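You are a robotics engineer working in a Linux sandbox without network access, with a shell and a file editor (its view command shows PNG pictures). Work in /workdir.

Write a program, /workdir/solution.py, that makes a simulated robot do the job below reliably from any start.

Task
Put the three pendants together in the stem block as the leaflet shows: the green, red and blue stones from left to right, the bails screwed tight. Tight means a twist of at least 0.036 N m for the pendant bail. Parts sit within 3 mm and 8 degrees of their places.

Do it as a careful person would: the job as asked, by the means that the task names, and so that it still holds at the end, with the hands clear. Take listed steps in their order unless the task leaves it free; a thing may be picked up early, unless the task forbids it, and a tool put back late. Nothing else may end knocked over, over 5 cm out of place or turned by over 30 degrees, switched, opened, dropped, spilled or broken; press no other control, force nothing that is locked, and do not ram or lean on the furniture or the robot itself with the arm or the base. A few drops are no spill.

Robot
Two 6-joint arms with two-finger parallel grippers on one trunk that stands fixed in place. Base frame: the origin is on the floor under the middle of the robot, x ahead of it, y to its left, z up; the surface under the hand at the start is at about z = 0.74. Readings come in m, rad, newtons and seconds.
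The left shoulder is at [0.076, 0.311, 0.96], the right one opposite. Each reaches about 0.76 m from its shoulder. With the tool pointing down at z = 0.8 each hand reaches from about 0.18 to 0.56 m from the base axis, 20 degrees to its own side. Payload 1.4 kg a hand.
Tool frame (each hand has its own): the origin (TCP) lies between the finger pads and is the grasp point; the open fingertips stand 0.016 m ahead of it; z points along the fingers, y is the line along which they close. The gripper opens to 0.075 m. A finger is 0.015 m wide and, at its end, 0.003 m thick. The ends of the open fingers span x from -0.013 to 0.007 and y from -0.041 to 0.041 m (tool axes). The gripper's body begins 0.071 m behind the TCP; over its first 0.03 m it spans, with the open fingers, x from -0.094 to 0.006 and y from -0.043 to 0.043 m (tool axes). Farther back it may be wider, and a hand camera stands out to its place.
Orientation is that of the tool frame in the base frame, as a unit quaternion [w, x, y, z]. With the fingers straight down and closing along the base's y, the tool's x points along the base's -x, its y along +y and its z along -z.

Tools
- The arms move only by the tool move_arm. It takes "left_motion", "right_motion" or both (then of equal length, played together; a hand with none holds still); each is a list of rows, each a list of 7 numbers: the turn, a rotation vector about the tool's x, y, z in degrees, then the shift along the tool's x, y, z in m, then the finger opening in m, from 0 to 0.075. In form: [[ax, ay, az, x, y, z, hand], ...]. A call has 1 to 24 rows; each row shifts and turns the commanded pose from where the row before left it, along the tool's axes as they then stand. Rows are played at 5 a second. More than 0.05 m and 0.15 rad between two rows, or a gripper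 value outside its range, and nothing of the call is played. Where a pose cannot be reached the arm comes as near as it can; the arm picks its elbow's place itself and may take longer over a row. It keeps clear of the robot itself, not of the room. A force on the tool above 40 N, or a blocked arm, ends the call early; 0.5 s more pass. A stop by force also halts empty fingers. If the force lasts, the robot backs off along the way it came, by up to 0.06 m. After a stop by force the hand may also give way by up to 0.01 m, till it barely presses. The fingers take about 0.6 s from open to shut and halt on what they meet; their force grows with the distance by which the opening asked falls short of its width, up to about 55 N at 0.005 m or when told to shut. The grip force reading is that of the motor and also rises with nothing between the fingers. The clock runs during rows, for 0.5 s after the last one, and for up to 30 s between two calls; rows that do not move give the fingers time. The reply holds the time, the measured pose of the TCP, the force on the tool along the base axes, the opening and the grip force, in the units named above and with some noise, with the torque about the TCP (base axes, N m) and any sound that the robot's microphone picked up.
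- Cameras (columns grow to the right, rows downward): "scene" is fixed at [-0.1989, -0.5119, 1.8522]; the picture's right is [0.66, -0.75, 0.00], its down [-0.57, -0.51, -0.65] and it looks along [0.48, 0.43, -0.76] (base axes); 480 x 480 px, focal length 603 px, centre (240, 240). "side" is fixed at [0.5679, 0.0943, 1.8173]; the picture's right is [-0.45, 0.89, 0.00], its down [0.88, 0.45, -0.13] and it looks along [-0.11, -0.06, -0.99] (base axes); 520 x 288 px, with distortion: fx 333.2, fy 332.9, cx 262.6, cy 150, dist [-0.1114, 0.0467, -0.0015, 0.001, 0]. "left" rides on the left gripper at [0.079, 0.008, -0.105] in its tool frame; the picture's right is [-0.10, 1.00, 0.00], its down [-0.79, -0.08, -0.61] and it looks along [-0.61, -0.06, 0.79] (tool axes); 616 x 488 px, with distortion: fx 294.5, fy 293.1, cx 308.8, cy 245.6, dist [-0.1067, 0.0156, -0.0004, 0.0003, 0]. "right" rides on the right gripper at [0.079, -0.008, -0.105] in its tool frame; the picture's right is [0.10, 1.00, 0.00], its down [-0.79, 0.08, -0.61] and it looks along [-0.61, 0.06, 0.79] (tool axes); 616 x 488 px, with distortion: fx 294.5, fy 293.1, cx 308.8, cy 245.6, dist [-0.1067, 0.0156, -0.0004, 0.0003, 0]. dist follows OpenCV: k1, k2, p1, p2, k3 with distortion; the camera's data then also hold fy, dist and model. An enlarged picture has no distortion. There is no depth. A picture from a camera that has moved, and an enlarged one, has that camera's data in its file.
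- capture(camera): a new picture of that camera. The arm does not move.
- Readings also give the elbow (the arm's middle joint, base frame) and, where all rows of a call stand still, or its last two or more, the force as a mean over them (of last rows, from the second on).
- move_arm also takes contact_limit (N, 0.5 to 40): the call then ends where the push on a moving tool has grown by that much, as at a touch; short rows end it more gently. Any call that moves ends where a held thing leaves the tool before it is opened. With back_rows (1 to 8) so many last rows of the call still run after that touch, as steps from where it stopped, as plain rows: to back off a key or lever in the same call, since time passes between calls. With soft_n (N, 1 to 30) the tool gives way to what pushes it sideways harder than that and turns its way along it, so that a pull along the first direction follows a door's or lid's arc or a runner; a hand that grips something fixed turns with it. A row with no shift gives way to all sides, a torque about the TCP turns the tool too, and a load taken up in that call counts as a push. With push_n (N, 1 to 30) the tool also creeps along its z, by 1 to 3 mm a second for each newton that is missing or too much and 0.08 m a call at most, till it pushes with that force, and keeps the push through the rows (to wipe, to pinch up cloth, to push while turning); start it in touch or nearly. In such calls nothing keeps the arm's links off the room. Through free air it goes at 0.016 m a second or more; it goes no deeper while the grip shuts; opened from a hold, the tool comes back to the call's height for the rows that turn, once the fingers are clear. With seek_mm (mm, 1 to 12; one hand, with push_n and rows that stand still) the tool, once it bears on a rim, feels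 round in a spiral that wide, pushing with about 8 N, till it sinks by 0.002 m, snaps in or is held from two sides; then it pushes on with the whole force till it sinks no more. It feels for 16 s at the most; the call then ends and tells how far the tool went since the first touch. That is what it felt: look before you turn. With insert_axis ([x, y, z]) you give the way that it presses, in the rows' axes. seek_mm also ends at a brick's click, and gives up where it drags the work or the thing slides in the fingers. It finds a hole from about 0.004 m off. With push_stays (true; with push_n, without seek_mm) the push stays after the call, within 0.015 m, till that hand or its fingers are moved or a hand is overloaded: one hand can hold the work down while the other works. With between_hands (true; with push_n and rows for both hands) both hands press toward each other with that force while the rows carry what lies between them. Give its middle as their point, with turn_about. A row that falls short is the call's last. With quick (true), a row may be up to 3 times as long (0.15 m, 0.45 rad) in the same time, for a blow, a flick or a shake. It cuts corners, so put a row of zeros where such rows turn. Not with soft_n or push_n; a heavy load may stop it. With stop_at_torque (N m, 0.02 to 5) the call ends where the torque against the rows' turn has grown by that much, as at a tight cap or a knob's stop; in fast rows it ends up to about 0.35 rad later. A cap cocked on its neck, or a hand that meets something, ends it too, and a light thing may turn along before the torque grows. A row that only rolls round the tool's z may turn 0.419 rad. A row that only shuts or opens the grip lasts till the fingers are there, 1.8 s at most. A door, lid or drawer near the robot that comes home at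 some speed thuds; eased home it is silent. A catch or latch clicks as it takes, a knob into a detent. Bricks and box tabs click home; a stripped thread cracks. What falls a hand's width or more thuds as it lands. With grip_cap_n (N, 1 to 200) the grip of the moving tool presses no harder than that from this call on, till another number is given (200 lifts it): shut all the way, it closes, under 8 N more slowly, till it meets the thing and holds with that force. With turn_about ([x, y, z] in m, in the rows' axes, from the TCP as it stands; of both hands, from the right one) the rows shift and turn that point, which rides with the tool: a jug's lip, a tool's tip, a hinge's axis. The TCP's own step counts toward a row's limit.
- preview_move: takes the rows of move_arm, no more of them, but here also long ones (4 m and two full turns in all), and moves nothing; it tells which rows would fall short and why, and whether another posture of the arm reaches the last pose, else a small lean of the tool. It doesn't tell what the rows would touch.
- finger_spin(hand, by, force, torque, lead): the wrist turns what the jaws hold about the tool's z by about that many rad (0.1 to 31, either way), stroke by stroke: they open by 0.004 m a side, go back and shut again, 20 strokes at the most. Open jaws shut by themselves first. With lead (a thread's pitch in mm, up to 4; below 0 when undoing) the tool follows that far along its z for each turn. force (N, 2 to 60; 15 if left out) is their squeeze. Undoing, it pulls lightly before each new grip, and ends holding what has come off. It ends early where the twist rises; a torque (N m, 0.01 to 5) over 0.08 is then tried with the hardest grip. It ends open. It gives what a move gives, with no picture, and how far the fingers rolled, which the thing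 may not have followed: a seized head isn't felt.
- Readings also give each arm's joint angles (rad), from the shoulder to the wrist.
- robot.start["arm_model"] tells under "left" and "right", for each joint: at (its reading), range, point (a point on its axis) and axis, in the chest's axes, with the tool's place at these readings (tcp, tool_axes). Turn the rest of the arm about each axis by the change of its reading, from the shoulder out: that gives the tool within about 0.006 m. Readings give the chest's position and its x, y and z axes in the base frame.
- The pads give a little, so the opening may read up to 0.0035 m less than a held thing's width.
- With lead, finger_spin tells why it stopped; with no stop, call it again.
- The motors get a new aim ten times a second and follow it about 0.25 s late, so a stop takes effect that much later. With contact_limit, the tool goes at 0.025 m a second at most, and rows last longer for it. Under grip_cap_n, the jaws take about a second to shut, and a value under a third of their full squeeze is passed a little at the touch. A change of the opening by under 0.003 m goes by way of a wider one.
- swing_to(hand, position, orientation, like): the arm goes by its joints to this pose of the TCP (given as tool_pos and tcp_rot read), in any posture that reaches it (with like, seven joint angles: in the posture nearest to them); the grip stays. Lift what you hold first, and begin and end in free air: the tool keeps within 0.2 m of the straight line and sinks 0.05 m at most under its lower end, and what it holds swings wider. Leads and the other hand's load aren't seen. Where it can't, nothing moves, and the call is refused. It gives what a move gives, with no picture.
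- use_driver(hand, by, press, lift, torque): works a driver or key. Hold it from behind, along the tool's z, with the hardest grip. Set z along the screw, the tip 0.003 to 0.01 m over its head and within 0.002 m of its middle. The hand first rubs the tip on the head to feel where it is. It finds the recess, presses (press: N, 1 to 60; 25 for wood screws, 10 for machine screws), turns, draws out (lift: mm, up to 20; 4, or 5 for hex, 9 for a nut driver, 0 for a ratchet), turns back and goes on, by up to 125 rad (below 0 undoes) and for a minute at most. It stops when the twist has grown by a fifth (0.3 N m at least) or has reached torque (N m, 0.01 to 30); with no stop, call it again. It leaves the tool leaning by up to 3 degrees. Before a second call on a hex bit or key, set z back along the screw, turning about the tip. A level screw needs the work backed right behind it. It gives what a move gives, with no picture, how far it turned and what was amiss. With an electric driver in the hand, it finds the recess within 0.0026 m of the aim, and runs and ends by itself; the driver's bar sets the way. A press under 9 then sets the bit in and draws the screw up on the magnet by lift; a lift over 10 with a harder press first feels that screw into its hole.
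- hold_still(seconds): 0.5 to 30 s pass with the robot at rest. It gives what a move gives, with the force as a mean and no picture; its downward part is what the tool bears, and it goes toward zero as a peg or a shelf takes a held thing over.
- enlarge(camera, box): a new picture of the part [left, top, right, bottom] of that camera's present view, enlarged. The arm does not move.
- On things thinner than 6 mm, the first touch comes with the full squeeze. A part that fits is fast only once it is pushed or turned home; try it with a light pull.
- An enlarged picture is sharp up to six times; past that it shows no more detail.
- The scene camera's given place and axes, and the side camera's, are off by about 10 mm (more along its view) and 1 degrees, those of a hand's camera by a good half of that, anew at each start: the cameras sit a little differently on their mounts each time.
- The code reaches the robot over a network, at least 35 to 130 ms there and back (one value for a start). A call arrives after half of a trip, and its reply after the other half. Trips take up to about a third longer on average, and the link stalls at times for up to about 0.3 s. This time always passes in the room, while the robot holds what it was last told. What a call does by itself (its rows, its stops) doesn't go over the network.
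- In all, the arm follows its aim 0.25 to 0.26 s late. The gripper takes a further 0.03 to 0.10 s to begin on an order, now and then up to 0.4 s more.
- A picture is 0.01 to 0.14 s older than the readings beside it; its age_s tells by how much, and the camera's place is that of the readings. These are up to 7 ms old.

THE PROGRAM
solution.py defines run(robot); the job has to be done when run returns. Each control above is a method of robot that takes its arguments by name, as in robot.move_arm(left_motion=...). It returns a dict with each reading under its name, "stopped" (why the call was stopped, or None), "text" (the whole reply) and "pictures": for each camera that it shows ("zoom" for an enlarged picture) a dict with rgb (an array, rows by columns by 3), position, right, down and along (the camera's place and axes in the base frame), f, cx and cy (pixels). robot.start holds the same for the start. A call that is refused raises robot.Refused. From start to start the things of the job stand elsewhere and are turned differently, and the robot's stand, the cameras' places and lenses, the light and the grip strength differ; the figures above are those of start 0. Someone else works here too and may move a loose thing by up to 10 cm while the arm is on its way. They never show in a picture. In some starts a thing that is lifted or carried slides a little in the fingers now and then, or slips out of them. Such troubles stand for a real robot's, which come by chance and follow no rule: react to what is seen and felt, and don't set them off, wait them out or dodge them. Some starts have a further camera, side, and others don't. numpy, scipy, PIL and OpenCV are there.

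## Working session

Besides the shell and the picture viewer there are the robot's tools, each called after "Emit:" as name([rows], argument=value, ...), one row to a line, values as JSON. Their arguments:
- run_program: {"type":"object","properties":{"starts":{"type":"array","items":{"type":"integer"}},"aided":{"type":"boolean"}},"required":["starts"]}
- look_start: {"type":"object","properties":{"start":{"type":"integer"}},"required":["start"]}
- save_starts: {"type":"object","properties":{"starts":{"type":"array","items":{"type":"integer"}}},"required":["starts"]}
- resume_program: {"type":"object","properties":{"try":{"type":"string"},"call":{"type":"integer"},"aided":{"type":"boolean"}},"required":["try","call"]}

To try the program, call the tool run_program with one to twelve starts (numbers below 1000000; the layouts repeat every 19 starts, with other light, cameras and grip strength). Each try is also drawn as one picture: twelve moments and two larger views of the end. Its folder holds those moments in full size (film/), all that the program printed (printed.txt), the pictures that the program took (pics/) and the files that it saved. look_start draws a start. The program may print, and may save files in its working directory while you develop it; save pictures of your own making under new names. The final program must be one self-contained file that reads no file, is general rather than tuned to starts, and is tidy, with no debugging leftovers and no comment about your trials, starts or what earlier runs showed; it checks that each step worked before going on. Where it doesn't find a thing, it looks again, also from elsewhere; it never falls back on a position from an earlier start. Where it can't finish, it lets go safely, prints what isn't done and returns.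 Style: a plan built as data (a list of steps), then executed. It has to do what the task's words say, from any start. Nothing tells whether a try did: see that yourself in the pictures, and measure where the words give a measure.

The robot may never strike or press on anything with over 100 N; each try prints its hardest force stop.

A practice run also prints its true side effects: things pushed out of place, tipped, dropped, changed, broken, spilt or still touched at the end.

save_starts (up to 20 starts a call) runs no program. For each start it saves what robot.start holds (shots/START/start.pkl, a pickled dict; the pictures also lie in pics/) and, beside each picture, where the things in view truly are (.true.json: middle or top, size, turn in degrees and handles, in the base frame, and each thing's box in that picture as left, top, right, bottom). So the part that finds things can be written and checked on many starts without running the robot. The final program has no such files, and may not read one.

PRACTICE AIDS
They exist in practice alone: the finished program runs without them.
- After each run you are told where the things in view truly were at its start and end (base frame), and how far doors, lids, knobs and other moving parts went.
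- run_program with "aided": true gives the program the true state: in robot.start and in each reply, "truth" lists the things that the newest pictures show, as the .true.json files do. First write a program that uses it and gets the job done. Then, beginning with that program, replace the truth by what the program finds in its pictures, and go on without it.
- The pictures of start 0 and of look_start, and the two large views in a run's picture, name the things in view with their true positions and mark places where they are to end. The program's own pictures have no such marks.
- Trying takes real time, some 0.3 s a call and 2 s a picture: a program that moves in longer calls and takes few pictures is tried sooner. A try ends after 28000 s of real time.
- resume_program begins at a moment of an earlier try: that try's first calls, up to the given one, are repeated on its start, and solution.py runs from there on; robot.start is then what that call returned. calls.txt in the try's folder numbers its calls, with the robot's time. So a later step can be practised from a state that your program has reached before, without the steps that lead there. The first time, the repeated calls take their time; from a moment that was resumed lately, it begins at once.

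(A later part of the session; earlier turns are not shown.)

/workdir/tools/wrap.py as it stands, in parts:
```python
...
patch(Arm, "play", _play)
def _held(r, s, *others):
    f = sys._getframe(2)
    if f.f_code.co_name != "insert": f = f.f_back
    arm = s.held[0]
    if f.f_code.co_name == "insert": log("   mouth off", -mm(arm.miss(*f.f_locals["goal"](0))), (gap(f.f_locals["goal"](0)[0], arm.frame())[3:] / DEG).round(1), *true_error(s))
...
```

Emit:
run_program(starts=[106,107,108,109,110,111,112,113,117,118,120,121], aided=true)

```text
start 106: the program ran to its end; ended at 755 s after 334 calls; force stops 0; side effects: stem is still touched; picture: runs/027_start106/film.png
truly, at the start (base frame, m): stem block middle [0.548, 0.051, 0.75], turned 53.0 degrees; pendant stem middle [0.59, 0.377, 0.774], turned -94.0 degrees; pierced dome middle [0.525, 0.382, 0.765], turned -94.0 degrees; green stone bead middle [0.485, 0.471, 0.746], turned -136.0 degrees; pierced dome middle [0.587, -0.156, 0.767], turned -104.0 degrees; pendant stem middle [0.586, 0.308, 0.774], turned -94.0 degrees; pierced dome middle [0.521, 0.312, 0.765], turned -94.0 degrees; red stone bead middle [0.376, 0.379, 0.746], turned 32.0 degrees; pierced dome middle [0.57, -0.224, 0.767], turned -104.0 degrees; pendant stem middle [0.582, 0.238, 0.774], turned -94.0 degrees; pierced dome middle [0.517, 0.242, 0.765], turned -94.0 degrees; blue stone bead middle [0.454, 0.213, 0.755], turned 5.0 degrees; pierced dome middle [0.554, -0.292, 0.767], turned -104.0 degrees; pendant bail middle [0.462, -0.096, 0.761], turned 98.0 degrees; pendant bail middle [0.46, -0.165, 0.761], turned 28.0 degrees; pendant bail middle [0.444, -0.248, 0.761], turned 101.0 degrees
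truly, at the end (base frame, m): stem block middle [0.306, -0.012, 0.75], turned -82.0 degrees; pendant stem middle [0.301, 0.064, 0.819], turned -171.0 degrees; pierced dome middle [0.526, 0.382, 0.765], turned -94.0 degrees; green stone bead middle [0.485, 0.471, 0.746], turned -136.0 degrees; pierced dome middle [0.587, -0.156, 0.767], turned -104.0 degrees; pendant stem middle [0.586, 0.308, 0.774], turned -94.0 degrees; pierced dome middle [0.521, 0.312, 0.765], turned -94.0 degrees; red stone bead middle [0.376, 0.379, 0.746], turned 32.0 degrees; pierced dome middle [0.57, -0.224, 0.767], turned -104.0 degrees; pendant stem middle [0.582, 0.238, 0.774], turned -94.0 degrees; pierced dome middle [0.517, 0.242, 0.765], turned -94.0 degrees; blue stone bead middle [0.454, 0.213, 0.755], turned 5.0 degrees; pierced dome middle [0.554, -0.292, 0.767], turned -104.0 degrees; pendant bail middle [0.462, -0.096, 0.761], turned 98.0 degrees; pendant bail middle [0.46, -0.165, 0.761], turned 28.0 degrees; pendant bail middle [0.444, -0.248, 0.761], turned 101.0 degrees
in run
    trouble = attempt(job, step, arguments)
  File "solution.py", line 1639, in attempt
    return step(job, *arguments)
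  File "solution.py", line 1775, in f
    return step(job, *a)
  File "solution.py", line 1537, in mount
    self.insert(end)
    ~~~~~~~~~~~^^^^^
  File "solution.py", line 1473, in insert
    if not self.check_held(landmark, "block", margin=.07):
           ~~~~~~~~~~~~~~~^^^^^^^^^^^^^^^^^^^^^^^^^^^^^^^
  File "solution.py", line 1686, in g
    if after: after(r, *a, **k)
              ~~~~~^^^^^^^^^^^^
TypeError: _held() got an unexpected keyword argument 'margin'

 172 TROUBLE the block is not where it was
 256 TROUBLE the left stem is not where it was

start 107: the program ran to its end; ended at 261 s after 156 calls; force stops 0; side effects: stem is still touched; picture: runs/027_start107/film.png
truly, at the start (base frame, m): stem block middle [0.502, 0.104, 0.75], turned 177.0 degrees; pendant stem middle [0.6, 0.447, 0.774], turned -95.0 degrees; pierced dome middle [0.535, 0.452, 0.765], turned -95.0 degrees; green stone bead middle [0.614, 0.184, 0.746], turned -118.0 degrees; pierced dome middle [0.582, -0.11, 0.767], turned -86.0 degrees; pendant stem middle [0.594, 0.377, 0.774], turned -95.0 degrees; pierced dome middle [0.529, 0.382, 0.765], turned -95.0 degrees; red stone bead middle [0.444, 0.403, 0.755], turned 92.0 degrees; pierced dome middle [0.586, -0.18, 0.767], turned -86.0 degrees; pendant stem middle [0.588, 0.307, 0.774], turned -95.0 degrees; pierced dome middle [0.523, 0.313, 0.765], turned -95.0 degrees; blue stone bead middle [0.459, 0.17, 0.746], turned 41.0 degrees; pierced dome middle [0.591, -0.25, 0.767], turned -86.0 degrees; pendant bail middle [0.412, -0.006, 0.752], turned -139.0 degrees; pendant bail middle [0.398, -0.108, 0.752], turned 167.0 degrees; pendant bail middle [0.415, -0.243, 0.752], turned 22.0 degrees
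truly, at the end (base frame, m): stem block middle [0.313, 0.008, 0.75], turned -93.0 degrees; pendant stem middle [0.32, 0.081, 0.819], turned -3.0 degrees; pierced dome middle [0.536, 0.452, 0.765], turned -95.0 degrees; green stone bead middle [0.614, 0.184, 0.746], turned -118.0 degrees; pierced dome middle [0.582, -0.11, 0.767], turned -86.0 degrees; pendant stem middle [0.595, 0.377, 0.774], turned -95.0 degrees; pierced dome middle [0.53, 0.382, 0.765], turned -95.0 degrees; red stone bead middle [0.444, 0.403, 0.755], turned 92.0 degrees; pierced dome middle [0.586, -0.18, 0.767], turned -86.0 degrees; pendant stem middle [0.588, 0.307, 0.774], turned -95.0 degrees; pierced dome middle [0.524, 0.313, 0.765], turned -95.0 degrees; blue stone bead middle [0.459, 0.17, 0.746], turned 41.0 degrees; pierced dome middle [0.591, -0.25, 0.767], turned -86.0 degrees; pendant bail middle [0.412, -0.006, 0.752], turned -139.0 degrees; pendant bail middle [0.398, -0.108, 0.752], turned 167.0 degrees; pendant bail middle [0.415, -0.243, 0.752], turned 22.0 degrees
in run
    trouble = attempt(job, step, arguments)
  File "solution.py", line 1639, in attempt
    return step(job, *arguments)
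  File "solution.py", line 1775, in f
    return step(job, *a)
  File "solution.py", line 1537, in mount
    self.insert(end)
    ~~~~~~~~~~~^^^^^
  File "solution.py", line 1473, in insert
    if not self.check_held(landmark, "block", margin=.07):
           ~~~~~~~~~~~~~~~^^^^^^^^^^^^^^^^^^^^^^^^^^^^^^^
  File "solution.py", line 1686, in g
    if after: after(r, *a, **k)
              ~~~~~^^^^^^^^^^^^
TypeError: _held() got an unexpected keyword argument 'margin'

start 108: the program ran to its end; ended at 251 s after 150 calls; force stops 0; side effects: stem is still touched; picture: runs/027_start108/film.png
truly, at the start (base frame, m): stem block middle [0.352, 0.121, 0.75], turned -47.0 degrees; pendant stem middle [0.606, 0.459, 0.774], turned -91.0 degrees; pierced dome middle [0.541, 0.461, 0.765], turned -91.0 degrees; green stone bead middle [0.414, 0.316, 0.746], turned -35.0 degrees; pierced dome middle [0.584, -0.126, 0.767], turned -98.0 degrees; pendant stem middle [0.604, 0.389, 0.774], turned -91.0 degrees; pierced dome middle [0.539, 0.391, 0.765], turned -91.0 degrees; red stone bead middle [0.607, 0.038, 0.746], turned -177.0 degrees; pierced dome middle [0.574, -0.196, 0.767], turned -98.0 degrees; pendant stem middle [0.603, 0.319, 0.774], turned -91.0 degrees; pierced dome middle [0.538, 0.321, 0.765], turned -91.0 degrees; blue stone bead middle [0.638, 0.409, 0.755], turned 27.0 degrees; pierced dome middle [0.564, -0.265, 0.767], turned -98.0 degrees; pendant bail middle [0.502, 0.012, 0.752], turned 118.0 degrees; pendant bail middle [0.453, -0.021, 0.752], turned -4.0 degrees; pendant bail middle [0.523, -0.218, 0.761], turned 69.0 degrees
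truly, at the end (base frame, m): stem block middle [0.303, 0.021, 0.75], turned -83.0 degrees; pendant stem middle [0.292, 0.094, 0.82], turned -172.0 degrees; pierced dome middle [0.541, 0.461, 0.765], turned -91.0 degrees; green stone bead middle [0.414, 0.316, 0.746], turned -35.0 degrees; pierced dome middle [0.584, -0.126, 0.767], turned -98.0 degrees; pendant stem middle [0.604, 0.389, 0.774], turned -91.0 degrees; pierced dome middle [0.539, 0.391, 0.765], turned -91.0 degrees; red stone bead middle [0.607, 0.038, 0.746], turned -177.0 degrees; pierced dome middle [0.574, -0.196, 0.767], turned -98.0 degrees; pendant stem middle [0.602, 0.319, 0.774], turned -91.0 degrees; pierced dome middle [0.537, 0.321, 0.765], turned -91.0 degrees; blue stone bead middle [0.638, 0.409, 0.755], turned 27.0 degrees; pierced dome middle [0.564, -0.265, 0.767], turned -98.0 degrees; pendant bail middle [0.502, 0.012, 0.752], turned 118.0 degrees; pendant bail middle [0.453, -0.021, 0.752], turned -4.0 degrees; pendant bail middle [0.523, -0.218, 0.761], turned 69.0 degrees
in run
    trouble = attempt(job, step, arguments)
  File "solution.py", line 1639, in attempt
    return step(job, *arguments)
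  File "solution.py", line 1775, in f
    return step(job, *a)
  File "solution.py", line 1537, in mount
    self.insert(end)
    ~~~~~~~~~~~^^^^^
  File "solution.py", line 1473, in insert
    if not self.check_held(landmark, "block", margin=.07):
           ~~~~~~~~~~~~~~~^^^^^^^^^^^^^^^^^^^^^^^^^^^^^^^
  File "solution.py", line 1686, in g
    if after: after(r, *a, **k)
              ~~~~~^^^^^^^^^^^^
TypeError: _held() got an unexpected keyword argument 'margin'

start 109: the program ran to its end; ended at 391 s after 256 calls; force stops 0; side effects: stem is still touched; picture: runs/027_start109/film.png
truly, at the start (base frame, m): stem block middle [0.402, -0.038, 0.75], turned 142.0 degrees; pendant stem middle [0.592, 0.3, 0.774], turned -97.0 degrees; pierced dome middle [0.527, 0.308, 0.765], turned -97.0 degrees; green stone bead middle [0.385, 0.074, 0.746], turned -7.0 degrees; pierced dome middle [0.585, -0.229, 0.767], turned -94.0 degrees; pendant stem middle [0.583, 0.23, 0.774], turned -97.0 degrees; pierced dome middle [0.519, 0.238, 0.765], turned -97.0 degrees; red stone bead middle [0.535, 0.035, 0.746], turned 105.0 degrees; pierced dome middle [0.58, -0.298, 0.767], turned -94.0 degrees; pendant stem middle [0.575, 0.161, 0.774], turned -97.0 degrees; pierced dome middle [0.51, 0.169, 0.765], turned -97.0 degrees; blue stone bead middle [0.447, 0.084, 0.746], turned 93.0 degrees; pierced dome middle [0.575, -0.368, 0.767], turned -94.0 degrees; pendant bail middle [0.397, -0.189, 0.752], turned 63.0 degrees; pendant bail middle [0.524, -0.277, 0.761], turned -74.0 degrees; pendant bail middle [0.459, -0.393, 0.761], turned 166.0 degrees
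truly, at the end (base frame, m): stem block middle [0.294, -0.018, 0.75], turned -94.0 degrees; pendant stem middle [0.3, 0.055, 0.818], turned 177.0 degrees; pierced dome middle [0.527, 0.308, 0.765], turned -97.0 degrees; green stone bead middle [0.385, 0.074, 0.746], turned -7.0 degrees; pierced dome middle [0.585, -0.229, 0.767], turned -94.0 degrees; pendant stem middle [0.583, 0.231, 0.774], turned -97.0 degrees; pierced dome middle [0.519, 0.238, 0.765], turned -97.0 degrees; red stone bead middle [0.535, 0.035, 0.746], turned 105.0 degrees; pierced dome middle [0.58, -0.298, 0.767], turned -94.0 degrees; pendant stem middle [0.575, 0.161, 0.774], turned -97.0 degrees; pierced dome middle [0.51, 0.169, 0.765], turned -97.0 degrees; blue stone bead middle [0.447, 0.084, 0.746], turned 93.0 degrees; pierced dome middle [0.575, -0.368, 0.767], turned -94.0 degrees; pendant bail middle [0.397, -0.189, 0.752], turned 63.0 degrees; pendant bail middle [0.524, -0.277, 0.761], turned -74.0 degrees; pendant bail middle [0.459, -0.393, 0.761], turned 166.0 degrees
in run
    trouble = attempt(job, step, arguments)
  File "solution.py", line 1639, in attempt
    return step(job, *arguments)
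  File "solution.py", line 1775, in f
    return step(job, *a)
  File "solution.py", line 1537, in mount
    self.insert(end)
    ~~~~~~~~~~~^^^^^
  File "solution.py", line 1473, in insert
    if not self.check_held(landmark, "block", margin=.07):
           ~~~~~~~~~~~~~~~^^^^^^^^^^^^^^^^^^^^^^^^^^^^^^^
  File "solution.py", line 1686, in g
    if after: after(r, *a, **k)
              ~~~~~^^^^^^^^^^^^
TypeError: _held() got an unexpected keyword argument 'margin'

start 110: the program ran to its end; ended at 246 s after 160 calls; force stops 0; side effects: stem is still touched; picture: runs/027_start110/film.png
truly, at the start (base frame, m): stem block middle [0.509, -0.041, 0.75], turned 167.0 degrees; pendant stem middle [0.615, 0.266, 0.774], turned -92.0 degrees; pierced dome middle [0.55, 0.269, 0.765], turned -92.0 degrees; green stone bead middle [0.522, 0.381, 0.746], turned -16.0 degrees; pierced dome middle [0.579, -0.235, 0.767], turned -89.0 degrees; pendant stem middle [0.612, 0.196, 0.774], turned -92.0 degrees; pierced dome middle [0.547, 0.199, 0.765], turned -92.0 degrees; red stone bead middle [0.501, 0.227, 0.755], turned -76.0 degrees; pierced dome middle [0.58, -0.305, 0.767], turned -89.0 degrees; pendant stem middle [0.61, 0.127, 0.774], turned -92.0 degrees; pierced dome middle [0.545, 0.129, 0.765], turned -92.0 degrees; blue stone bead middle [0.446, 0.052, 0.746], turned -168.0 degrees; pierced dome middle [0.581, -0.375, 0.767], turned -89.0 degrees; pendant bail middle [0.525, -0.12, 0.752], turned -43.0 degrees; pendant bail middle [0.415, -0.239, 0.752], turned 88.0 degrees; pendant bail middle [0.367, -0.272, 0.752], turned 162.0 degrees
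truly, at the end (base frame, m): stem block middle [0.305, -0.017, 0.75], turned -98.0 degrees; pendant stem middle [0.316, 0.053, 0.82], turned -98.0 degrees; pierced dome middle [0.55, 0.269, 0.765], turned -92.0 degrees; green stone bead middle [0.522, 0.381, 0.746], turned -16.0 degrees; pierced dome middle [0.579, -0.235, 0.767], turned -89.0 degrees; pendant stem middle [0.612, 0.196, 0.774], turned -92.0 degrees; pierced dome middle [0.547, 0.199, 0.765], turned -92.0 degrees; red stone bead middle [0.501, 0.227, 0.755], turned -76.0 degrees; pierced dome middle [0.58, -0.305, 0.767], turned -89.0 degrees; pendant stem middle [0.61, 0.126, 0.774], turned -92.0 degrees; pierced dome middle [0.545, 0.129, 0.765], turned -92.0 degrees; blue stone bead middle [0.446, 0.052, 0.746], turned -168.0 degrees; pierced dome middle [0.581, -0.375, 0.767], turned -89.0 degrees; pendant bail middle [0.525, -0.12, 0.752], turned -43.0 degrees; pendant bail middle [0.415, -0.239, 0.752], turned 88.0 degrees; pendant bail middle [0.367, -0.272, 0.752], turned 162.0 degrees
in run
    trouble = attempt(job, step, arguments)
  File "solution.py", line 1639, in attempt
    return step(job, *arguments)
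  File "solution.py", line 1775, in f
    return step(job, *a)
  File "solution.py", line 1537, in mount
    self.insert(end)
    ~~~~~~~~~~~^^^^^
  File "solution.py", line 1473, in insert
    if not self.check_held(landmark, "block", margin=.07):
           ~~~~~~~~~~~~~~~^^^^^^^^^^^^^^^^^^^^^^^^^^^^^^^
  File "solution.py", line 1686, in g
    if after: after(r, *a, **k)
              ~~~~~^^^^^^^^^^^^
TypeError: _held() got an unexpected keyword argument 'margin'

start 111: the program ran to its end; ended at 269 s after 171 calls; force stops 0; side effects: stem is still touched; picture: runs/027_start111/film.png
truly, at the start (base frame, m): stem block middle [0.551, -0.028, 0.75], turned 37.0 degrees; pendant stem middle [0.601, 0.316, 0.774], turned -99.0 degrees; pierced dome middle [0.537, 0.326, 0.765], turned -99.0 degrees; green stone bead middle [0.379, 0.253, 0.746], turned -154.0 degrees; pierced dome middle [0.59, -0.25, 0.767], turned -94.0 degrees; pendant stem middle [0.59, 0.247, 0.774], turned -99.0 degrees; pierced dome middle [0.525, 0.257, 0.765], turned -99.0 degrees; red stone bead middle [0.389, 0.06, 0.746], turned 2.0 degrees; pierced dome middle [0.585, -0.32, 0.767], turned -94.0 degrees; pendant stem middle [0.578, 0.178, 0.774], turned -99.0 degrees; pierced dome middle [0.514, 0.188, 0.765], turned -99.0 degrees; blue stone bead middle [0.633, 0.064, 0.746], turned 1.0 degrees; pierced dome middle [0.581, -0.39, 0.767], turned -94.0 degrees; pendant bail middle [0.385, -0.235, 0.752], turned 123.0 degrees; pendant bail middle [0.513, -0.391, 0.761], turned 0.0 degrees; pendant bail middle [0.465, -0.459, 0.752], turned -60.0 degrees
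truly, at the end (base frame, m): stem block middle [0.323, -0.023, 0.75], turned -82.0 degrees; pendant stem middle [0.316, 0.049, 0.82], turned -171.0 degrees; pierced dome middle [0.537, 0.326, 0.765], turned -99.0 degrees; green stone bead middle [0.379, 0.253, 0.746], turned -154.0 degrees; pierced dome middle [0.59, -0.25, 0.767], turned -94.0 degrees; pendant stem middle [0.59, 0.247, 0.774], turned -99.0 degrees; pierced dome middle [0.525, 0.257, 0.765], turned -99.0 degrees; red stone bead middle [0.389, 0.06, 0.746], turned 2.0 degrees; pierced dome middle [0.585, -0.32, 0.767], turned -94.0 degrees; pendant stem middle [0.578, 0.178, 0.774], turned -99.0 degrees; pierced dome middle [0.514, 0.188, 0.765], turned -99.0 degrees; blue stone bead middle [0.633, 0.064, 0.746], turned 1.0 degrees; pierced dome middle [0.581, -0.39, 0.767], turned -94.0 degrees; pendant bail middle [0.385, -0.235, 0.752], turned 123.0 degrees; pendant bail middle [0.513, -0.391, 0.761], turned 0.0 degrees; pendant bail middle [0.465, -0.459, 0.752], turned -60.0 degrees
in run
    trouble = attempt(job, step, arguments)
  File "solution.py", line 1639, in attempt
    return step(job, *arguments)
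  File "solution.py", line 1775, in f
    return step(job, *a)
  File "solution.py", line 1537, in mount
    self.insert(end)
    ~~~~~~~~~~~^^^^^
  File "solution.py", line 1473, in insert
    if not self.check_held(landmark, "block", margin=.07):
           ~~~~~~~~~~~~~~~^^^^^^^^^^^^^^^^^^^^^^^^^^^^^^^
  File "solution.py", line 1686, in g
    if after: after(r, *a, **k)
              ~~~~~^^^^^^^^^^^^
TypeError: _held() got an unexpected keyword argument 'margin'

start 112: the program ran to its end; ended at 239 s after 155 calls; force stops 0; side effects: stem is still touched; picture: runs/027_start112/film.png
truly, at the start (base frame, m): stem block middle [0.483, -0.056, 0.75], turned 10.0 degrees; pendant stem middle [0.583, 0.354, 0.774], turned -90.0 degrees; pierced dome middle [0.518, 0.354, 0.765], turned -90.0 degrees; green stone bead middle [0.387, 0.392, 0.746], turned -65.0 degrees; pierced dome middle [0.567, -0.167, 0.767], turned -89.0 degrees; pendant stem middle [0.584, 0.284, 0.774], turned -90.0 degrees; pierced dome middle [0.519, 0.284, 0.765], turned -90.0 degrees; red stone bead middle [0.391, 0.041, 0.746], turned 136.0 degrees; pierced dome middle [0.569, -0.237, 0.767], turned -89.0 degrees; pendant stem middle [0.584, 0.214, 0.774], turned -90.0 degrees; pierced dome middle [0.519, 0.214, 0.765], turned -90.0 degrees; blue stone bead middle [0.541, 0.143, 0.746], turned 170.0 degrees; pierced dome middle [0.57, -0.307, 0.767], turned -89.0 degrees; pendant bail middle [0.383, -0.237, 0.752], turned 98.0 degrees; pendant bail middle [0.384, -0.271, 0.752], turned -157.0 degrees; pendant bail middle [0.543, -0.371, 0.752], turned -172.0 degrees
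truly, at the end (base frame, m): stem block middle [0.319, -0.006, 0.75], turned -87.0 degrees; pendant stem middle [0.316, 0.067, 0.82], turned -176.0 degrees; pierced dome middle [0.518, 0.354, 0.765], turned -90.0 degrees; green stone bead middle [0.387, 0.392, 0.746], turned -65.0 degrees; pierced dome middle [0.567, -0.167, 0.767], turned -89.0 degrees; pendant stem middle [0.584, 0.284, 0.774], turned -90.0 degrees; pierced dome middle [0.519, 0.284, 0.765], turned -90.0 degrees; red stone bead middle [0.391, 0.041, 0.746], turned 136.0 degrees; pierced dome middle [0.569, -0.237, 0.767], turned -89.0 degrees; pendant stem middle [0.584, 0.214, 0.774], turned -90.0 degrees; pierced dome middle [0.519, 0.214, 0.765], turned -90.0 degrees; blue stone bead middle [0.541, 0.143, 0.746], turned 170.0 degrees; pierced dome middle [0.57, -0.307, 0.767], turned -89.0 degrees; pendant bail middle [0.383, -0.237, 0.752], turned 98.0 degrees; pendant bail middle [0.384, -0.271, 0.752], turned -157.0 degrees; pendant bail middle [0.543, -0.371, 0.752], turned -172.0 degrees
in run
    trouble = attempt(job, step, arguments)
  File "solution.py", line 1639, in attempt
    return step(job, *arguments)
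  File "solution.py", line 1775, in f
    return step(job, *a)
  File "solution.py", line 1537, in mount
    self.insert(end)
    ~~~~~~~~~~~^^^^^
  File "solution.py", line 1473, in insert
    if not self.check_held(landmark, "block", margin=.07):
           ~~~~~~~~~~~~~~~^^^^^^^^^^^^^^^^^^^^^^^^^^^^^^^
  File "solution.py", line 1686, in g
    if after: after(r, *a, **k)
              ~~~~~^^^^^^^^^^^^
TypeError: _held() got an unexpected keyword argument 'margin'

start 113: the program ran to its end; ended at 238 s after 156 calls; force stops 0; side effects: stem is still touched; picture: runs/027_start113/film.png
truly, at the start (base frame, m): stem block middle [0.481, 0.005, 0.75], turned -6.0 degrees; pendant stem middle [0.613, 0.317, 0.774], turned -93.0 degrees; pierced dome middle [0.548, 0.321, 0.765], turned -93.0 degrees; green stone bead middle [0.65, -0.006, 0.746], turned -152.0 degrees; pierced dome middle [0.557, -0.157, 0.767], turned -87.0 degrees; pendant stem middle [0.608, 0.247, 0.774], turned -93.0 degrees; pierced dome middle [0.544, 0.251, 0.765], turned -93.0 degrees; red stone bead middle [0.524, 0.391, 0.746], turned -173.0 degrees; pierced dome middle [0.56, -0.227, 0.767], turned -87.0 degrees; pendant stem middle [0.604, 0.177, 0.774], turned -93.0 degrees; pierced dome middle [0.539, 0.181, 0.765], turned -93.0 degrees; blue stone bead middle [0.682, 0.308, 0.746], turned 96.0 degrees; pierced dome middle [0.564, -0.297, 0.767], turned -87.0 degrees; pendant bail middle [0.432, -0.189, 0.761], turned 166.0 degrees; pendant bail middle [0.451, -0.284, 0.761], turned 158.0 degrees; pendant bail middle [0.427, -0.338, 0.761], turned -23.0 degrees
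truly, at the end (base frame, m): stem block middle [0.318, 0.003, 0.75], turned -87.0 degrees; pendant stem middle [0.318, 0.076, 0.823], turned -176.0 degrees; pierced dome middle [0.548, 0.321, 0.765], turned -93.0 degrees; green stone bead middle [0.65, -0.006, 0.746], turned -152.0 degrees; pierced dome middle [0.557, -0.157, 0.767], turned -87.0 degrees; pendant stem middle [0.608, 0.247, 0.774], turned -93.0 degrees; pierced dome middle [0.544, 0.251, 0.765], turned -93.0 degrees; red stone bead middle [0.524, 0.391, 0.746], turned -173.0 degrees; pierced dome middle [0.56, -0.227, 0.767], turned -87.0 degrees; pendant stem middle [0.604, 0.177, 0.774], turned -93.0 degrees; pierced dome middle [0.539, 0.181, 0.765], turned -93.0 degrees; blue stone bead middle [0.682, 0.308, 0.746], turned 96.0 degrees; pierced dome middle [0.564, -0.297, 0.767], turned -87.0 degrees; pendant bail middle [0.432, -0.189, 0.761], turned 166.0 degrees; pendant bail middle [0.451, -0.284, 0.761], turned 158.0 degrees; pendant bail middle [0.427, -0.338, 0.761], turned -23.0 degrees
in run
    trouble = attempt(job, step, arguments)
  File "solution.py", line 1639, in attempt
    return step(job, *arguments)
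  File "solution.py", line 1775, in f
    return step(job, *a)
  File "solution.py", line 1537, in mount
    self.insert(end)
    ~~~~~~~~~~~^^^^^
  File "solution.py", line 1473, in insert
    if not self.check_held(landmark, "block", margin=.07):
           ~~~~~~~~~~~~~~~^^^^^^^^^^^^^^^^^^^^^^^^^^^^^^^
  File "solution.py", line 1686, in g
    if after: after(r, *a, **k)
              ~~~~~^^^^^^^^^^^^
TypeError: _held() got an unexpected keyword argument 'margin'

start 117: the program ran to its end; ended at 1209 s after 769 calls; force stops 0; side effects: stem is still touched; picture: runs/027_start117/film.png
truly, at the start (base frame, m): stem block middle [0.541, 0.055, 0.75], turned 23.0 degrees; pendant stem middle [0.609, 0.447, 0.774], turned -96.0 degrees; pierced dome middle [0.544, 0.453, 0.765], turned -96.0 degrees; green stone bead middle [0.556, 0.194, 0.746], turned 18.0 degrees; pierced dome middle [0.59, -0.083, 0.767], turned -94.0 degrees; pendant stem middle [0.602, 0.377, 0.774], turned -96.0 degrees; pierced dome middle [0.537, 0.384, 0.765], turned -96.0 degrees; red stone bead middle [0.459, 0.167, 0.746], turned 110.0 degrees; pierced dome middle [0.585, -0.152, 0.767], turned -94.0 degrees; pendant stem middle [0.595, 0.308, 0.774], turned -96.0 degrees; pierced dome middle [0.53, 0.314, 0.765], turned -96.0 degrees; blue stone bead middle [0.428, 0.393, 0.746], turned -165.0 degrees; pierced dome middle [0.58, -0.222, 0.767], turned -94.0 degrees; pendant bail middle [0.369, -0.081, 0.752], turned 131.0 degrees; pendant bail middle [0.405, -0.213, 0.752], turned 161.0 degrees; pendant bail middle [0.42, -0.29, 0.752], turned -157.0 degrees
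truly, at the end (base frame, m): stem block middle [0.313, 0.026, 0.75], turned -95.0 degrees; pendant stem middle [0.325, 0.098, 0.818], turned -5.0 degrees; pierced dome middle [0.545, 0.453, 0.765], turned -96.0 degrees; green stone bead middle [0.556, 0.194, 0.746], turned 18.0 degrees; pierced dome middle [0.59, -0.083, 0.767], turned -94.0 degrees; pendant stem middle [0.602, 0.377, 0.774], turned -96.0 degrees; pierced dome middle [0.537, 0.384, 0.765], turned -96.0 degrees; red stone bead middle [0.459, 0.167, 0.746], turned 110.0 degrees; pierced dome middle [0.585, -0.152, 0.767], turned -94.0 degrees; pendant stem middle [0.595, 0.308, 0.774], turned -96.0 degrees; pierced dome middle [0.53, 0.314, 0.765], turned -96.0 degrees; blue stone bead middle [0.428, 0.393, 0.746], turned -165.0 degrees; pierced dome middle [0.58, -0.222, 0.767], turned -94.0 degrees; pendant bail middle [0.369, -0.081, 0.752], turned 131.0 degrees; pendant bail middle [0.405, -0.213, 0.752], turned 161.0 degrees; pendant bail middle [0.42, -0.29, 0.752], turned -157.0 degrees
in run
    trouble = attempt(job, step, arguments)
  File "solution.py", line 1639, in attempt
    return step(job, *arguments)
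  File "solution.py", line 1775, in f
    return step(job, *a)
  File "solution.py", line 1537, in mount
    self.insert(end)
    ~~~~~~~~~~~^^^^^
  File "solution.py", line 1473, in insert
    if not self.check_held(landmark, "block", margin=.07):
           ~~~~~~~~~~~~~~~^^^^^^^^^^^^^^^^^^^^^^^^^^^^^^^
  File "solution.py", line 1686, in g
    if after: after(r, *a, **k)
              ~~~~~^^^^^^^^^^^^
TypeError: _held() got an unexpected keyword argument 'margin'

 254 TROUBLE the block does not get to its place
 421 TROUBLE the block does not get to its place
 588 TROUBLE the block does not get to its place

start 118: the program ran to its end; ended at 257 s after 164 calls; force stops 0; side effects: stem is still touched; picture: runs/027_start118/film.png
truly, at the start (base frame, m): stem block middle [0.506, -0.061, 0.75], turned -164.0 degrees; pendant stem middle [0.598, 0.346, 0.774], turned -104.0 degrees; pierced dome middle [0.535, 0.362, 0.765], turned -104.0 degrees; green stone bead middle [0.47, 0.075, 0.746], turned 57.0 degrees; pierced dome middle [0.572, -0.205, 0.767], turned -90.0 degrees; pendant stem middle [0.581, 0.278, 0.774], turned -104.0 degrees; pierced dome middle [0.518, 0.294, 0.765], turned -104.0 degrees; red stone bead middle [0.69, 0.307, 0.746], turned 120.0 degrees; pierced dome middle [0.571, -0.275, 0.767], turned -90.0 degrees; pendant stem middle [0.564, 0.21, 0.774], turned -104.0 degrees; pierced dome middle [0.501, 0.226, 0.765], turned -104.0 degrees; blue stone bead middle [0.578, 0.121, 0.746], turned 126.0 degrees; pierced dome middle [0.571, -0.345, 0.767], turned -90.0 degrees; pendant bail middle [0.411, -0.253, 0.746], turned 95.0 degrees; pendant bail middle [0.393, -0.249, 0.752], turned -62.0 degrees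; pendant bail middle [0.399, -0.364, 0.752], turned 66.0 degrees
truly, at the end (base frame, m): stem block middle [0.307, -0.011, 0.75], turned -97.0 degrees; pendant stem middle [0.32, 0.062, 0.82], turned -8.0 degrees; pierced dome middle [0.535, 0.362, 0.765], turned -104.0 degrees; green stone bead middle [0.47, 0.075, 0.746], turned 57.0 degrees; pierced dome middle [0.572, -0.205, 0.767], turned -90.0 degrees; pendant stem middle [0.581, 0.278, 0.774], turned -104.0 degrees; pierced dome middle [0.518, 0.294, 0.765], turned -104.0 degrees; red stone bead middle [0.69, 0.307, 0.746], turned 120.0 degrees; pierced dome middle [0.571, -0.275, 0.767], turned -90.0 degrees; pendant stem middle [0.564, 0.21, 0.774], turned -104.0 degrees; pierced dome middle [0.501, 0.226, 0.765], turned -104.0 degrees; blue stone bead middle [0.578, 0.121, 0.746], turned 126.0 degrees; pierced dome middle [0.571, -0.345, 0.767], turned -90.0 degrees; pendant bail middle [0.411, -0.253, 0.746], turned 95.0 degrees; pendant bail middle [0.393, -0.249, 0.752], turned -62.0 degrees; pendant bail middle [0.399, -0.364, 0.752], turned 66.0 degrees
in run
    trouble = attempt(job, step, arguments)
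  File "solution.py", line 1639, in attempt
    return step(job, *arguments)
  File "solution.py", line 1775, in f
    return step(job, *a)
  File "solution.py", line 1537, in mount
    self.insert(end)
    ~~~~~~~~~~~^^^^^
  File "solution.py", line 1473, in insert
    if not self.check_held(landmark, "block", margin=.07):
           ~~~~~~~~~~~~~~~^^^^^^^^^^^^^^^^^^^^^^^^^^^^^^^
  File "solution.py", line 1686, in g
    if after: after(r, *a, **k)
              ~~~~~^^^^^^^^^^^^
TypeError: _held() got an unexpected keyword argument 'margin'

start 120: the program ran to its end; ended at 282 s after 181 calls; force stops 0; side effects: stem is still touched; picture: runs/027_start120/film.png
truly, at the start (base frame, m): stem block middle [0.556, -0.008, 0.75], turned 119.0 degrees; pendant stem middle [0.602, 0.335, 0.774], turned -89.0 degrees; pierced dome middle [0.537, 0.334, 0.765], turned -89.0 degrees; green stone bead middle [0.395, 0.341, 0.746], turned 152.0 degrees; pierced dome middle [0.57, -0.18, 0.767], turned -90.0 degrees; pendant stem middle [0.603, 0.265, 0.774], turned -89.0 degrees; pierced dome middle [0.538, 0.264, 0.765], turned -89.0 degrees; red stone bead middle [0.451, 0.009, 0.746], turned 162.0 degrees; pierced dome middle [0.57, -0.25, 0.767], turned -90.0 degrees; pendant stem middle [0.604, 0.195, 0.774], turned -89.0 degrees; pierced dome middle [0.539, 0.194, 0.765], turned -89.0 degrees; blue stone bead middle [0.452, 0.366, 0.755], turned 62.0 degrees; pierced dome middle [0.57, -0.32, 0.767], turned -90.0 degrees; pendant bail middle [0.422, -0.175, 0.752], turned 63.0 degrees; pendant bail middle [0.416, -0.278, 0.752], turned -34.0 degrees; pendant bail middle [0.567, -0.385, 0.752], turned 96.0 degrees
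truly, at the end (base frame, m): stem block middle [0.322, 0.022, 0.75], turned -99.0 degrees; pendant stem middle [0.334, 0.095, 0.821], turned -98.0 degrees; pierced dome middle [0.537, 0.334, 0.765], turned -89.0 degrees; green stone bead middle [0.395, 0.341, 0.746], turned 152.0 degrees; pierced dome middle [0.57, -0.18, 0.767], turned -90.0 degrees; pendant stem middle [0.603, 0.265, 0.774], turned -89.0 degrees; pierced dome middle [0.538, 0.264, 0.765], turned -89.0 degrees; red stone bead middle [0.451, 0.009, 0.746], turned 162.0 degrees; pierced dome middle [0.57, -0.25, 0.767], turned -90.0 degrees; pendant stem middle [0.604, 0.195, 0.774], turned -89.0 degrees; pierced dome middle [0.54, 0.194, 0.765], turned -89.0 degrees; blue stone bead middle [0.452, 0.366, 0.755], turned 62.0 degrees; pierced dome middle [0.57, -0.32, 0.767], turned -90.0 degrees; pendant bail middle [0.422, -0.175, 0.752], turned 63.0 degrees; pendant bail middle [0.416, -0.278, 0.752], turned -34.0 degrees; pendant bail middle [0.567, -0.385, 0.752], turned 96.0 degrees
in run
    trouble = attempt(job, step, arguments)
  File "solution.py", line 1639, in attempt
    return step(job, *arguments)
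  File "solution.py", line 1775, in f
    return step(job, *a)
  File "solution.py", line 1537, in mount
    self.insert(end)
    ~~~~~~~~~~~^^^^^
  File "solution.py", line 1473, in insert
    if not self.check_held(landmark, "block", margin=.07):
           ~~~~~~~~~~~~~~~^^^^^^^^^^^^^^^^^^^^^^^^^^^^^^^
  File "solution.py", line 1686, in g
    if after: after(r, *a, **k)
              ~~~~~^^^^^^^^^^^^
TypeError: _held() got an unexpected keyword argument 'margin'

start 121: the program ran to its end; ended at 247 s after 158 calls; force stops 0; side effects: stem is still touched; picture: runs/027_start121/film.png
truly, at the start (base frame, m): stem block middle [0.434, 0.024, 0.75], turned 23.0 degrees; pendant stem middle [0.612, 0.356, 0.774], turned -95.0 degrees; pierced dome middle [0.548, 0.361, 0.765], turned -95.0 degrees; green stone bead middle [0.473, -0.056, 0.746], turned 101.0 degrees; pierced dome middle [0.58, -0.179, 0.767], turned -87.0 degrees; pendant stem middle [0.607, 0.286, 0.774], turned -95.0 degrees; pierced dome middle [0.542, 0.292, 0.765], turned -95.0 degrees; red stone bead middle [0.543, -0.032, 0.746], turned 162.0 degrees; pierced dome middle [0.583, -0.249, 0.767], turned -87.0 degrees; pendant stem middle [0.601, 0.217, 0.774], turned -95.0 degrees; pierced dome middle [0.536, 0.222, 0.765], turned -95.0 degrees; blue stone bead middle [0.606, 0.126, 0.746], turned 110.0 degrees; pierced dome middle [0.586, -0.319, 0.767], turned -87.0 degrees; pendant bail middle [0.394, -0.219, 0.752], turned 116.0 degrees; pendant bail middle [0.516, -0.253, 0.761], turned -129.0 degrees; pendant bail middle [0.474, -0.287, 0.761], turned -52.0 degrees
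truly, at the end (base frame, m): stem block middle [0.32, 0.016, 0.75], turned -82.0 degrees; pendant stem middle [0.311, 0.086, 0.821], turned -171.0 degrees; pierced dome middle [0.548, 0.361, 0.765], turned -95.0 degrees; green stone bead middle [0.473, -0.056, 0.746], turned 101.0 degrees; pierced dome middle [0.58, -0.179, 0.767], turned -87.0 degrees; pendant stem middle [0.607, 0.286, 0.774], turned -95.0 degrees; pierced dome middle [0.542, 0.292, 0.765], turned -95.0 degrees; red stone bead middle [0.543, -0.032, 0.746], turned 162.0 degrees; pierced dome middle [0.583, -0.249, 0.767], turned -87.0 degrees; pendant stem middle [0.601, 0.217, 0.774], turned -95.0 degrees; pierced dome middle [0.536, 0.222, 0.765], turned -95.0 degrees; blue stone bead middle [0.606, 0.126, 0.746], turned 110.0 degrees; pierced dome middle [0.586, -0.319, 0.767], turned -87.0 degrees; pendant bail middle [0.394, -0.219, 0.752], turned 116.0 degrees; pendant bail middle [0.516, -0.253, 0.761], turned -129.0 degrees; pendant bail middle [0.474, -0.287, 0.761], turned -52.0 degrees
in run
    trouble = attempt(job, step, arguments)
  File "solution.py", line 1639, in attempt
    return step(job, *arguments)
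  File "solution.py", line 1775, in f
    return step(job, *a)
  File "solution.py", line 1537, in mount
    self.insert(end)
    ~~~~~~~~~~~^^^^^
  File "solution.py", line 1473, in insert
    if not self.check_held(landmark, "block", margin=.07):
           ~~~~~~~~~~~~~~~^^^^^^^^^^^^^^^^^^^^^^^^^^^^^^^
  File "solution.py", line 1686, in g
    if after: after(r, *a, **k)
              ~~~~~^^^^^^^^^^^^
TypeError: _held() got an unexpected keyword argument 'margin'
```

```bash
cd /workdir; sed -i 's/^def _held(r, s, \*others):/def _held(r, s, *others, **k):/' tools/wrap.py; grep Mem tmp/mem.txt | awk '{printf "%s ",$3}'; echo; grep load tmp/mem.txt | awk -F'average:' '{printf "%s",substr($2,1,6)}'; echo; cat tools/lg; W=170 tools/lg 027_start117 85 160 'fit left board\|fit right board' | head -70
```

```text
345 342 918 1783 2251 2523 2608 2638 2133 1051 924 923 766 780 805 738 781 578 563 562 562 568 573 568 547 354 
 1.46, 0.54, 0.57, 0.81, 3.25, 4.17, 8.85, 7.82, 3.81, 2.03, 1.11, 0.88, 0.55, 0.33, 0.37, 0.13, 0.08, 0.10, 0.08, 0.35, 0.13, 0.49, 0.33, 0.24, 0.08, 0.07,
#!/bin/bash
# lg RUN from to [grep -v pattern]
awk -v a=$2 -v b=$3 '$1+0>=a && $1+0<=b' /workdir/runs/$1/log.txt | grep -Ev "${4:-board:}" | sed -E 's/ lead \[[^]]*\]//; s/ +/ /g; s/\[ /[/g; s/ \]/]/g' | cut -c1-${W:-130}
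 85 = discover red stone False
 85 fit red stone: sup 0.97 sur 0.6 d [-0.4 -0.3 0.3] [-0.2 0.2 2.1] 
 85 fit red stone: sup 0.96 sur 0.6 d [-0.4 -0.1 -0.] [-0. -0.2 -2.5] 
 85 fit red stone: sup 0.97 sur 0.6 d [-0. -0.1 0.3] [-0.2 0.2 0.] 
 85 fit red stone: sup 0.96 sur 0.6 d [-0.2 -0. -0.1] [-0.1 -0.3 -0.] 
 85 = discover red stone True [455. 167.7 746.3] tilt 0.0 yaw 0
 85 identify red stone [452.9 168.9 750.] True [455. 167.7 746.3] 0.0
 86 travel l [394.2 403.2 845.] tilt 18 miss [-1.4 -1.1 -0.6] w 75.0
 87 fit left board: sup 0.32 sur 1.0 d [0.7 -0.1 0.6] [0.2 -0.1 -0.2] REJ
 89 travel l [402.8 369.6 845.] tilt 18 miss [1.9 -0.5 1.2] w 75.0
 90 fit left board: sup 0.89 sur 0.4 d [0.4 -0.1 0.3] [0. -0.1 -0.1] 
 90 = discover blue stone False
 90 fit blue stone: sup 0.99 sur 1.0 d [0.7 -0.5 -0.4] [-0.3 -0.3 6.4] 
 90 fit blue stone: sup 0.92 sur 0.8 d [-0.4 0.8 0.6] [-0.2 -0.2 1.4] 
 90 fit blue stone: sup 0.99 sur 0.7 d [0.5 -0.4 -0.1] [-0.2 -0.3 -0.] 
 90 fit blue stone: sup 0.91 sur 0.6 d [-0.1 0.4 0.4] [-0.2 -0.1 0.1] 
 90 = discover blue stone True [425.2 394.3 746.4] tilt 0.1 yaw 0
 90 identify blue stone [423.2 392.7 750.] True [425.2 394.3 746.4] 0.1
 91 travel l [250. 420. 950.] tilt 0 miss [0.8 0. 0.4] w 75.0
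 93 travel r [354.4 -110.9 845.] tilt 18 miss [0.2 0.8 0.1] w 75.0
 96 travel r [334.2 -82.7 845.] tilt 18 miss [-0. -0.6 0.2] w 75.0
 97 fit right board: sup 0.47 sur 0.3 d [0.4 0.1 0.3] [0. -0.1 -0.] REJ
 97 = discover left bail False
 97 fit left bail: sup 0.92 sur 1.3 d [0.2 0.6 0.1] [-0.1 -0. 15.1] 
 97 fit left bail: sup 0.84 sur 1.3 d [0.2 -1.6 0.9] [0.1 0.1 2.3] 
 97 = discover left bail True [365. -80.4 752.1] tilt 0.0 yaw 136
 97 identify left bail [365. -82. 750.] True [365. -80.4 752.1] 0.0
 98 travel r [371.8 -201.9 845.] tilt 18 miss [0.3 -0.8 -0.8] w 75.0
 99 fit right board: sup 0.75 sur 1.2 d [0.6 -0.1 0.6] [0.2 -0. -0.2] 
 101 travel r [380.5 -235.5 845.] tilt 18 miss [0.3 -0.8 -0.7] w 75.0
 102 fit right board: sup 0.84 sur 0.6 d [-0.4 0.9 0.1] [0.1 0. 0.1] 
 102 = discover middle bail False
 102 fit middle bail: sup 0.91 sur 0.9 d [0.9 -0.6 0.4] [0.1 -0. 9.5] 
 102 fit middle bail: sup 0.81 sur 1.3 d [-0.8 0.7 0.8] [-0.4 -0.1 1.6] 
 102 = discover middle bail True [401. -213.1 752.1] tilt 0.0 yaw 159
 102 identify middle bail [400.8 -212.3 750.] True [401. -213.1 752.1] 0.0
 103 travel r [390.1 -304.2 845.] tilt 18 miss [-0.8 -1.3 -1.4] w 75.0
 104 fit right board: sup 0.62 sur 0.4 d [-0.5 0.5 -0.1] [0. 0. 0.] 
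 106 travel r [388.7 -269.5 845.] tilt 18 miss [1.9 -0.5 0.3] w 75.0
 107 fit right board: sup 0.31 sur 0.3 d [0.5 0.2 0.5] [0. -0.1 0.] REJ
 107 = discover right bail False
 107 fit right bail: sup 0.82 sur 1.1 d [0.8 1. 0.3] [-0.4 -0.1 -8.5] 
 107 fit right bail: sup 0.92 sur 1.6 d [0.2 -0.9 0.3] [-0. 0.3 4.1] 
 107 = discover right bail True [415.8 -290.3 752.1] tilt 0.1 yaw 24
 107 identify right bail [414.8 -285.8 750.] True [415.8 -290.3 752.1] 0.1
 107 STEP 2 bring the block near t 160.3
 108 travel r [250. -420. 950.] tilt 0 miss [0. -1.6 1.1] w 75.0
 110 travel l [534.6 55.1 801.] tilt 15 miss [0.3 -3.7 5.2] w 70.0
 111 fit block: sup 0.91 sur 1.5 d [0.4 -1.5 0.9] [-0.3 0. -0.1] 
 111 fit left board: sup 0.72 sur 0.2 d [-0. 0. 0.2] [0. 0. 0.] 
 111 fit right board: sup 0.75 sur 4.8 d [0.2 0.5 -1.9] [0.4 0. -0.] 
 111 = block in None [536.4 55.2 740.] axis [0. 0.] yaw 22.9
 112 glide l miss [0.7 -2.6 1.3] [-0. -0.5 -0.2] z 28.0 F [-3.7, 2.3, 0.6] Tz -0.03 w 70.0
 113 fit block: sup 0.86 sur 1.6 d [-0.7 -0.3 -0.2] [0. 0.1 0.] 
 113 fit block: sup 0.88 sur 0.5 d [-0.9 -0.3 -0.1] [0.3 0.3 0.] 
 113 fit right board: sup 0.69 sur 1.5 d [0.1 0.1 -0.2] [0. -0. -0.] 
 113 = block in None [536.4 55.2 740.] axis [0. 0.] yaw 22.9
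 114 glide l miss [-0.5 1.2 -1.9] [0.2 0.1 0.1] z 11.1 F [0.6, -0.4, 1.8] Tz 0.0 w 70.0
 116 grip l (0,) -> 55.1 55.0
 142 grip l (0.07,) -> 70.1 0.1
 143 glide l miss [-1.7 0.6 0.4] [0.1 0.1 -0.] z 101.4 F [0.0, 0.1, -2.4] Tz 0.04 w 70.1
 144 fit block: sup 0.97 sur 1.8 d [-0.8 2.2 -1.7] [-0. 0.2 0.4] 
 144 fit right board: sup 0.98 sur 0.7 d [-0.7 -1. 0.] [-0. -0. -0.1] 
 144 = block in None [305.8 39.3 740.] axis [0. 0.] yaw -95.1
 146 travel l [250. 420. 950.] tilt 0 miss [0.2 -0. -0.6] w 70.1
 149 travel r [305.9 39.7 801.] tilt 0 miss [1.6 1.8 2.1] w 70.0
 150 fit block: sup 0.98 sur 1.4 d [1. 0.6 -0.8] [0.1 -0.1 -0.2] 
 150 = block in None [306. 39.3 740.] axis [0. 0.] yaw -95.1
 151 glide r miss [0.9 1.8 1.5] [0.5 -0.1 0.] z 27.5 F [-0.7, -1.1, 0.8] Tz 0.01 w 70.0
 152 fit block: sup 0.97 sur 1.3 d [0.6 -0.2 -0.1] [0. -0. -0.1] 
```

```bash
cd /workdir && python tools/tr.py 027_start117 block | head -50; cat tools/tr.py
```

```text
0 (0.541, 0.055, 0.75, 0); 117 (0.541, 0.055, 0.75, 1); 118 (0.538, 0.057, 0.751, 2); 119 (0.524, 0.063, 0.75, 0); 120 (0.511, 0.062, 0.75, 0); 121 (0.496, 0.059, 0.75, 0); 122 (0.481, 0.064, 0.75, 0); 123 (0.468, 0.067, 0.75, 0); 124 (0.455, 0.073, 0.75, 0); 125 (0.446, 0.076, 0.75, 0); 126 (0.429, 0.085, 0.75, 0); 127 (0.424, 0.087, 0.75, 0); 128 (0.41, 0.09, 0.75, 0); 129 (0.393, 0.089, 0.75, 1); 130 (0.381, 0.083, 0.75, 1); 131 (0.369, 0.078, 0.75, 1); 132 (0.357, 0.073, 0.75, 1); 133 (0.343, 0.069, 0.75, 1); 134 (0.331, 0.066, 0.75, 0); 135 (0.319, 0.055, 0.75, 1); 136 (0.316, 0.052, 0.75, 0); 137 (0.312, 0.046, 0.75, 1); 138 (0.31, 0.04, 0.751, 1); 142 (0.31, 0.04, 0.75, 0); 158 (0.31, 0.037, 0.75, 0); 159 (0.311, 0.034, 0.75, 0); 160 (0.312, 0.032, 0.75, 0); 172 (0.311, 0.032, 0.75, 1); 173 (0.311, 0.032, 0.75, 0); 250 (0.312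, 0.03, 0.75, 0); 312 (0.312, 0.029, 0.75, 0); 495 (0.313, 0.029, 0.75, 0); 537 (0.312, 0.029, 0.75, 1); 674 (0.313, 0.029, 0.75, 1); 705 (0.313, 0.028, 0.75, 0); 735 (0.313, 0.028, 0.75, 1); 736 (0.313, 0.026, 0.75, 0); 
"""tr.py RUN name [from to]: truth history of things whose name contains name"""
import sys,pickle,numpy as np
s,R=pickle.load(open(f'/workdir/runs/{sys.argv[1]}/log.pkl','rb'))
base=int(open(f'/workdir/runs/{sys.argv[1]}/log.txt').readline().split()[0])
a,b=(int(x) for x in sys.argv[3:5]) if len(sys.argv)>3 else (0,10**9)
seen=set()
for i,(n,k,r) in enumerate([(0,0,s)]+R,base):
    for t in r.get('truth') or []:
        if sys.argv[2] in t['name']:
            v=(*t['centre'],t['tilt'])
            if v not in seen and a<=i<=b: print(i,v,end='; ')
            seen.add(v)
print()
```

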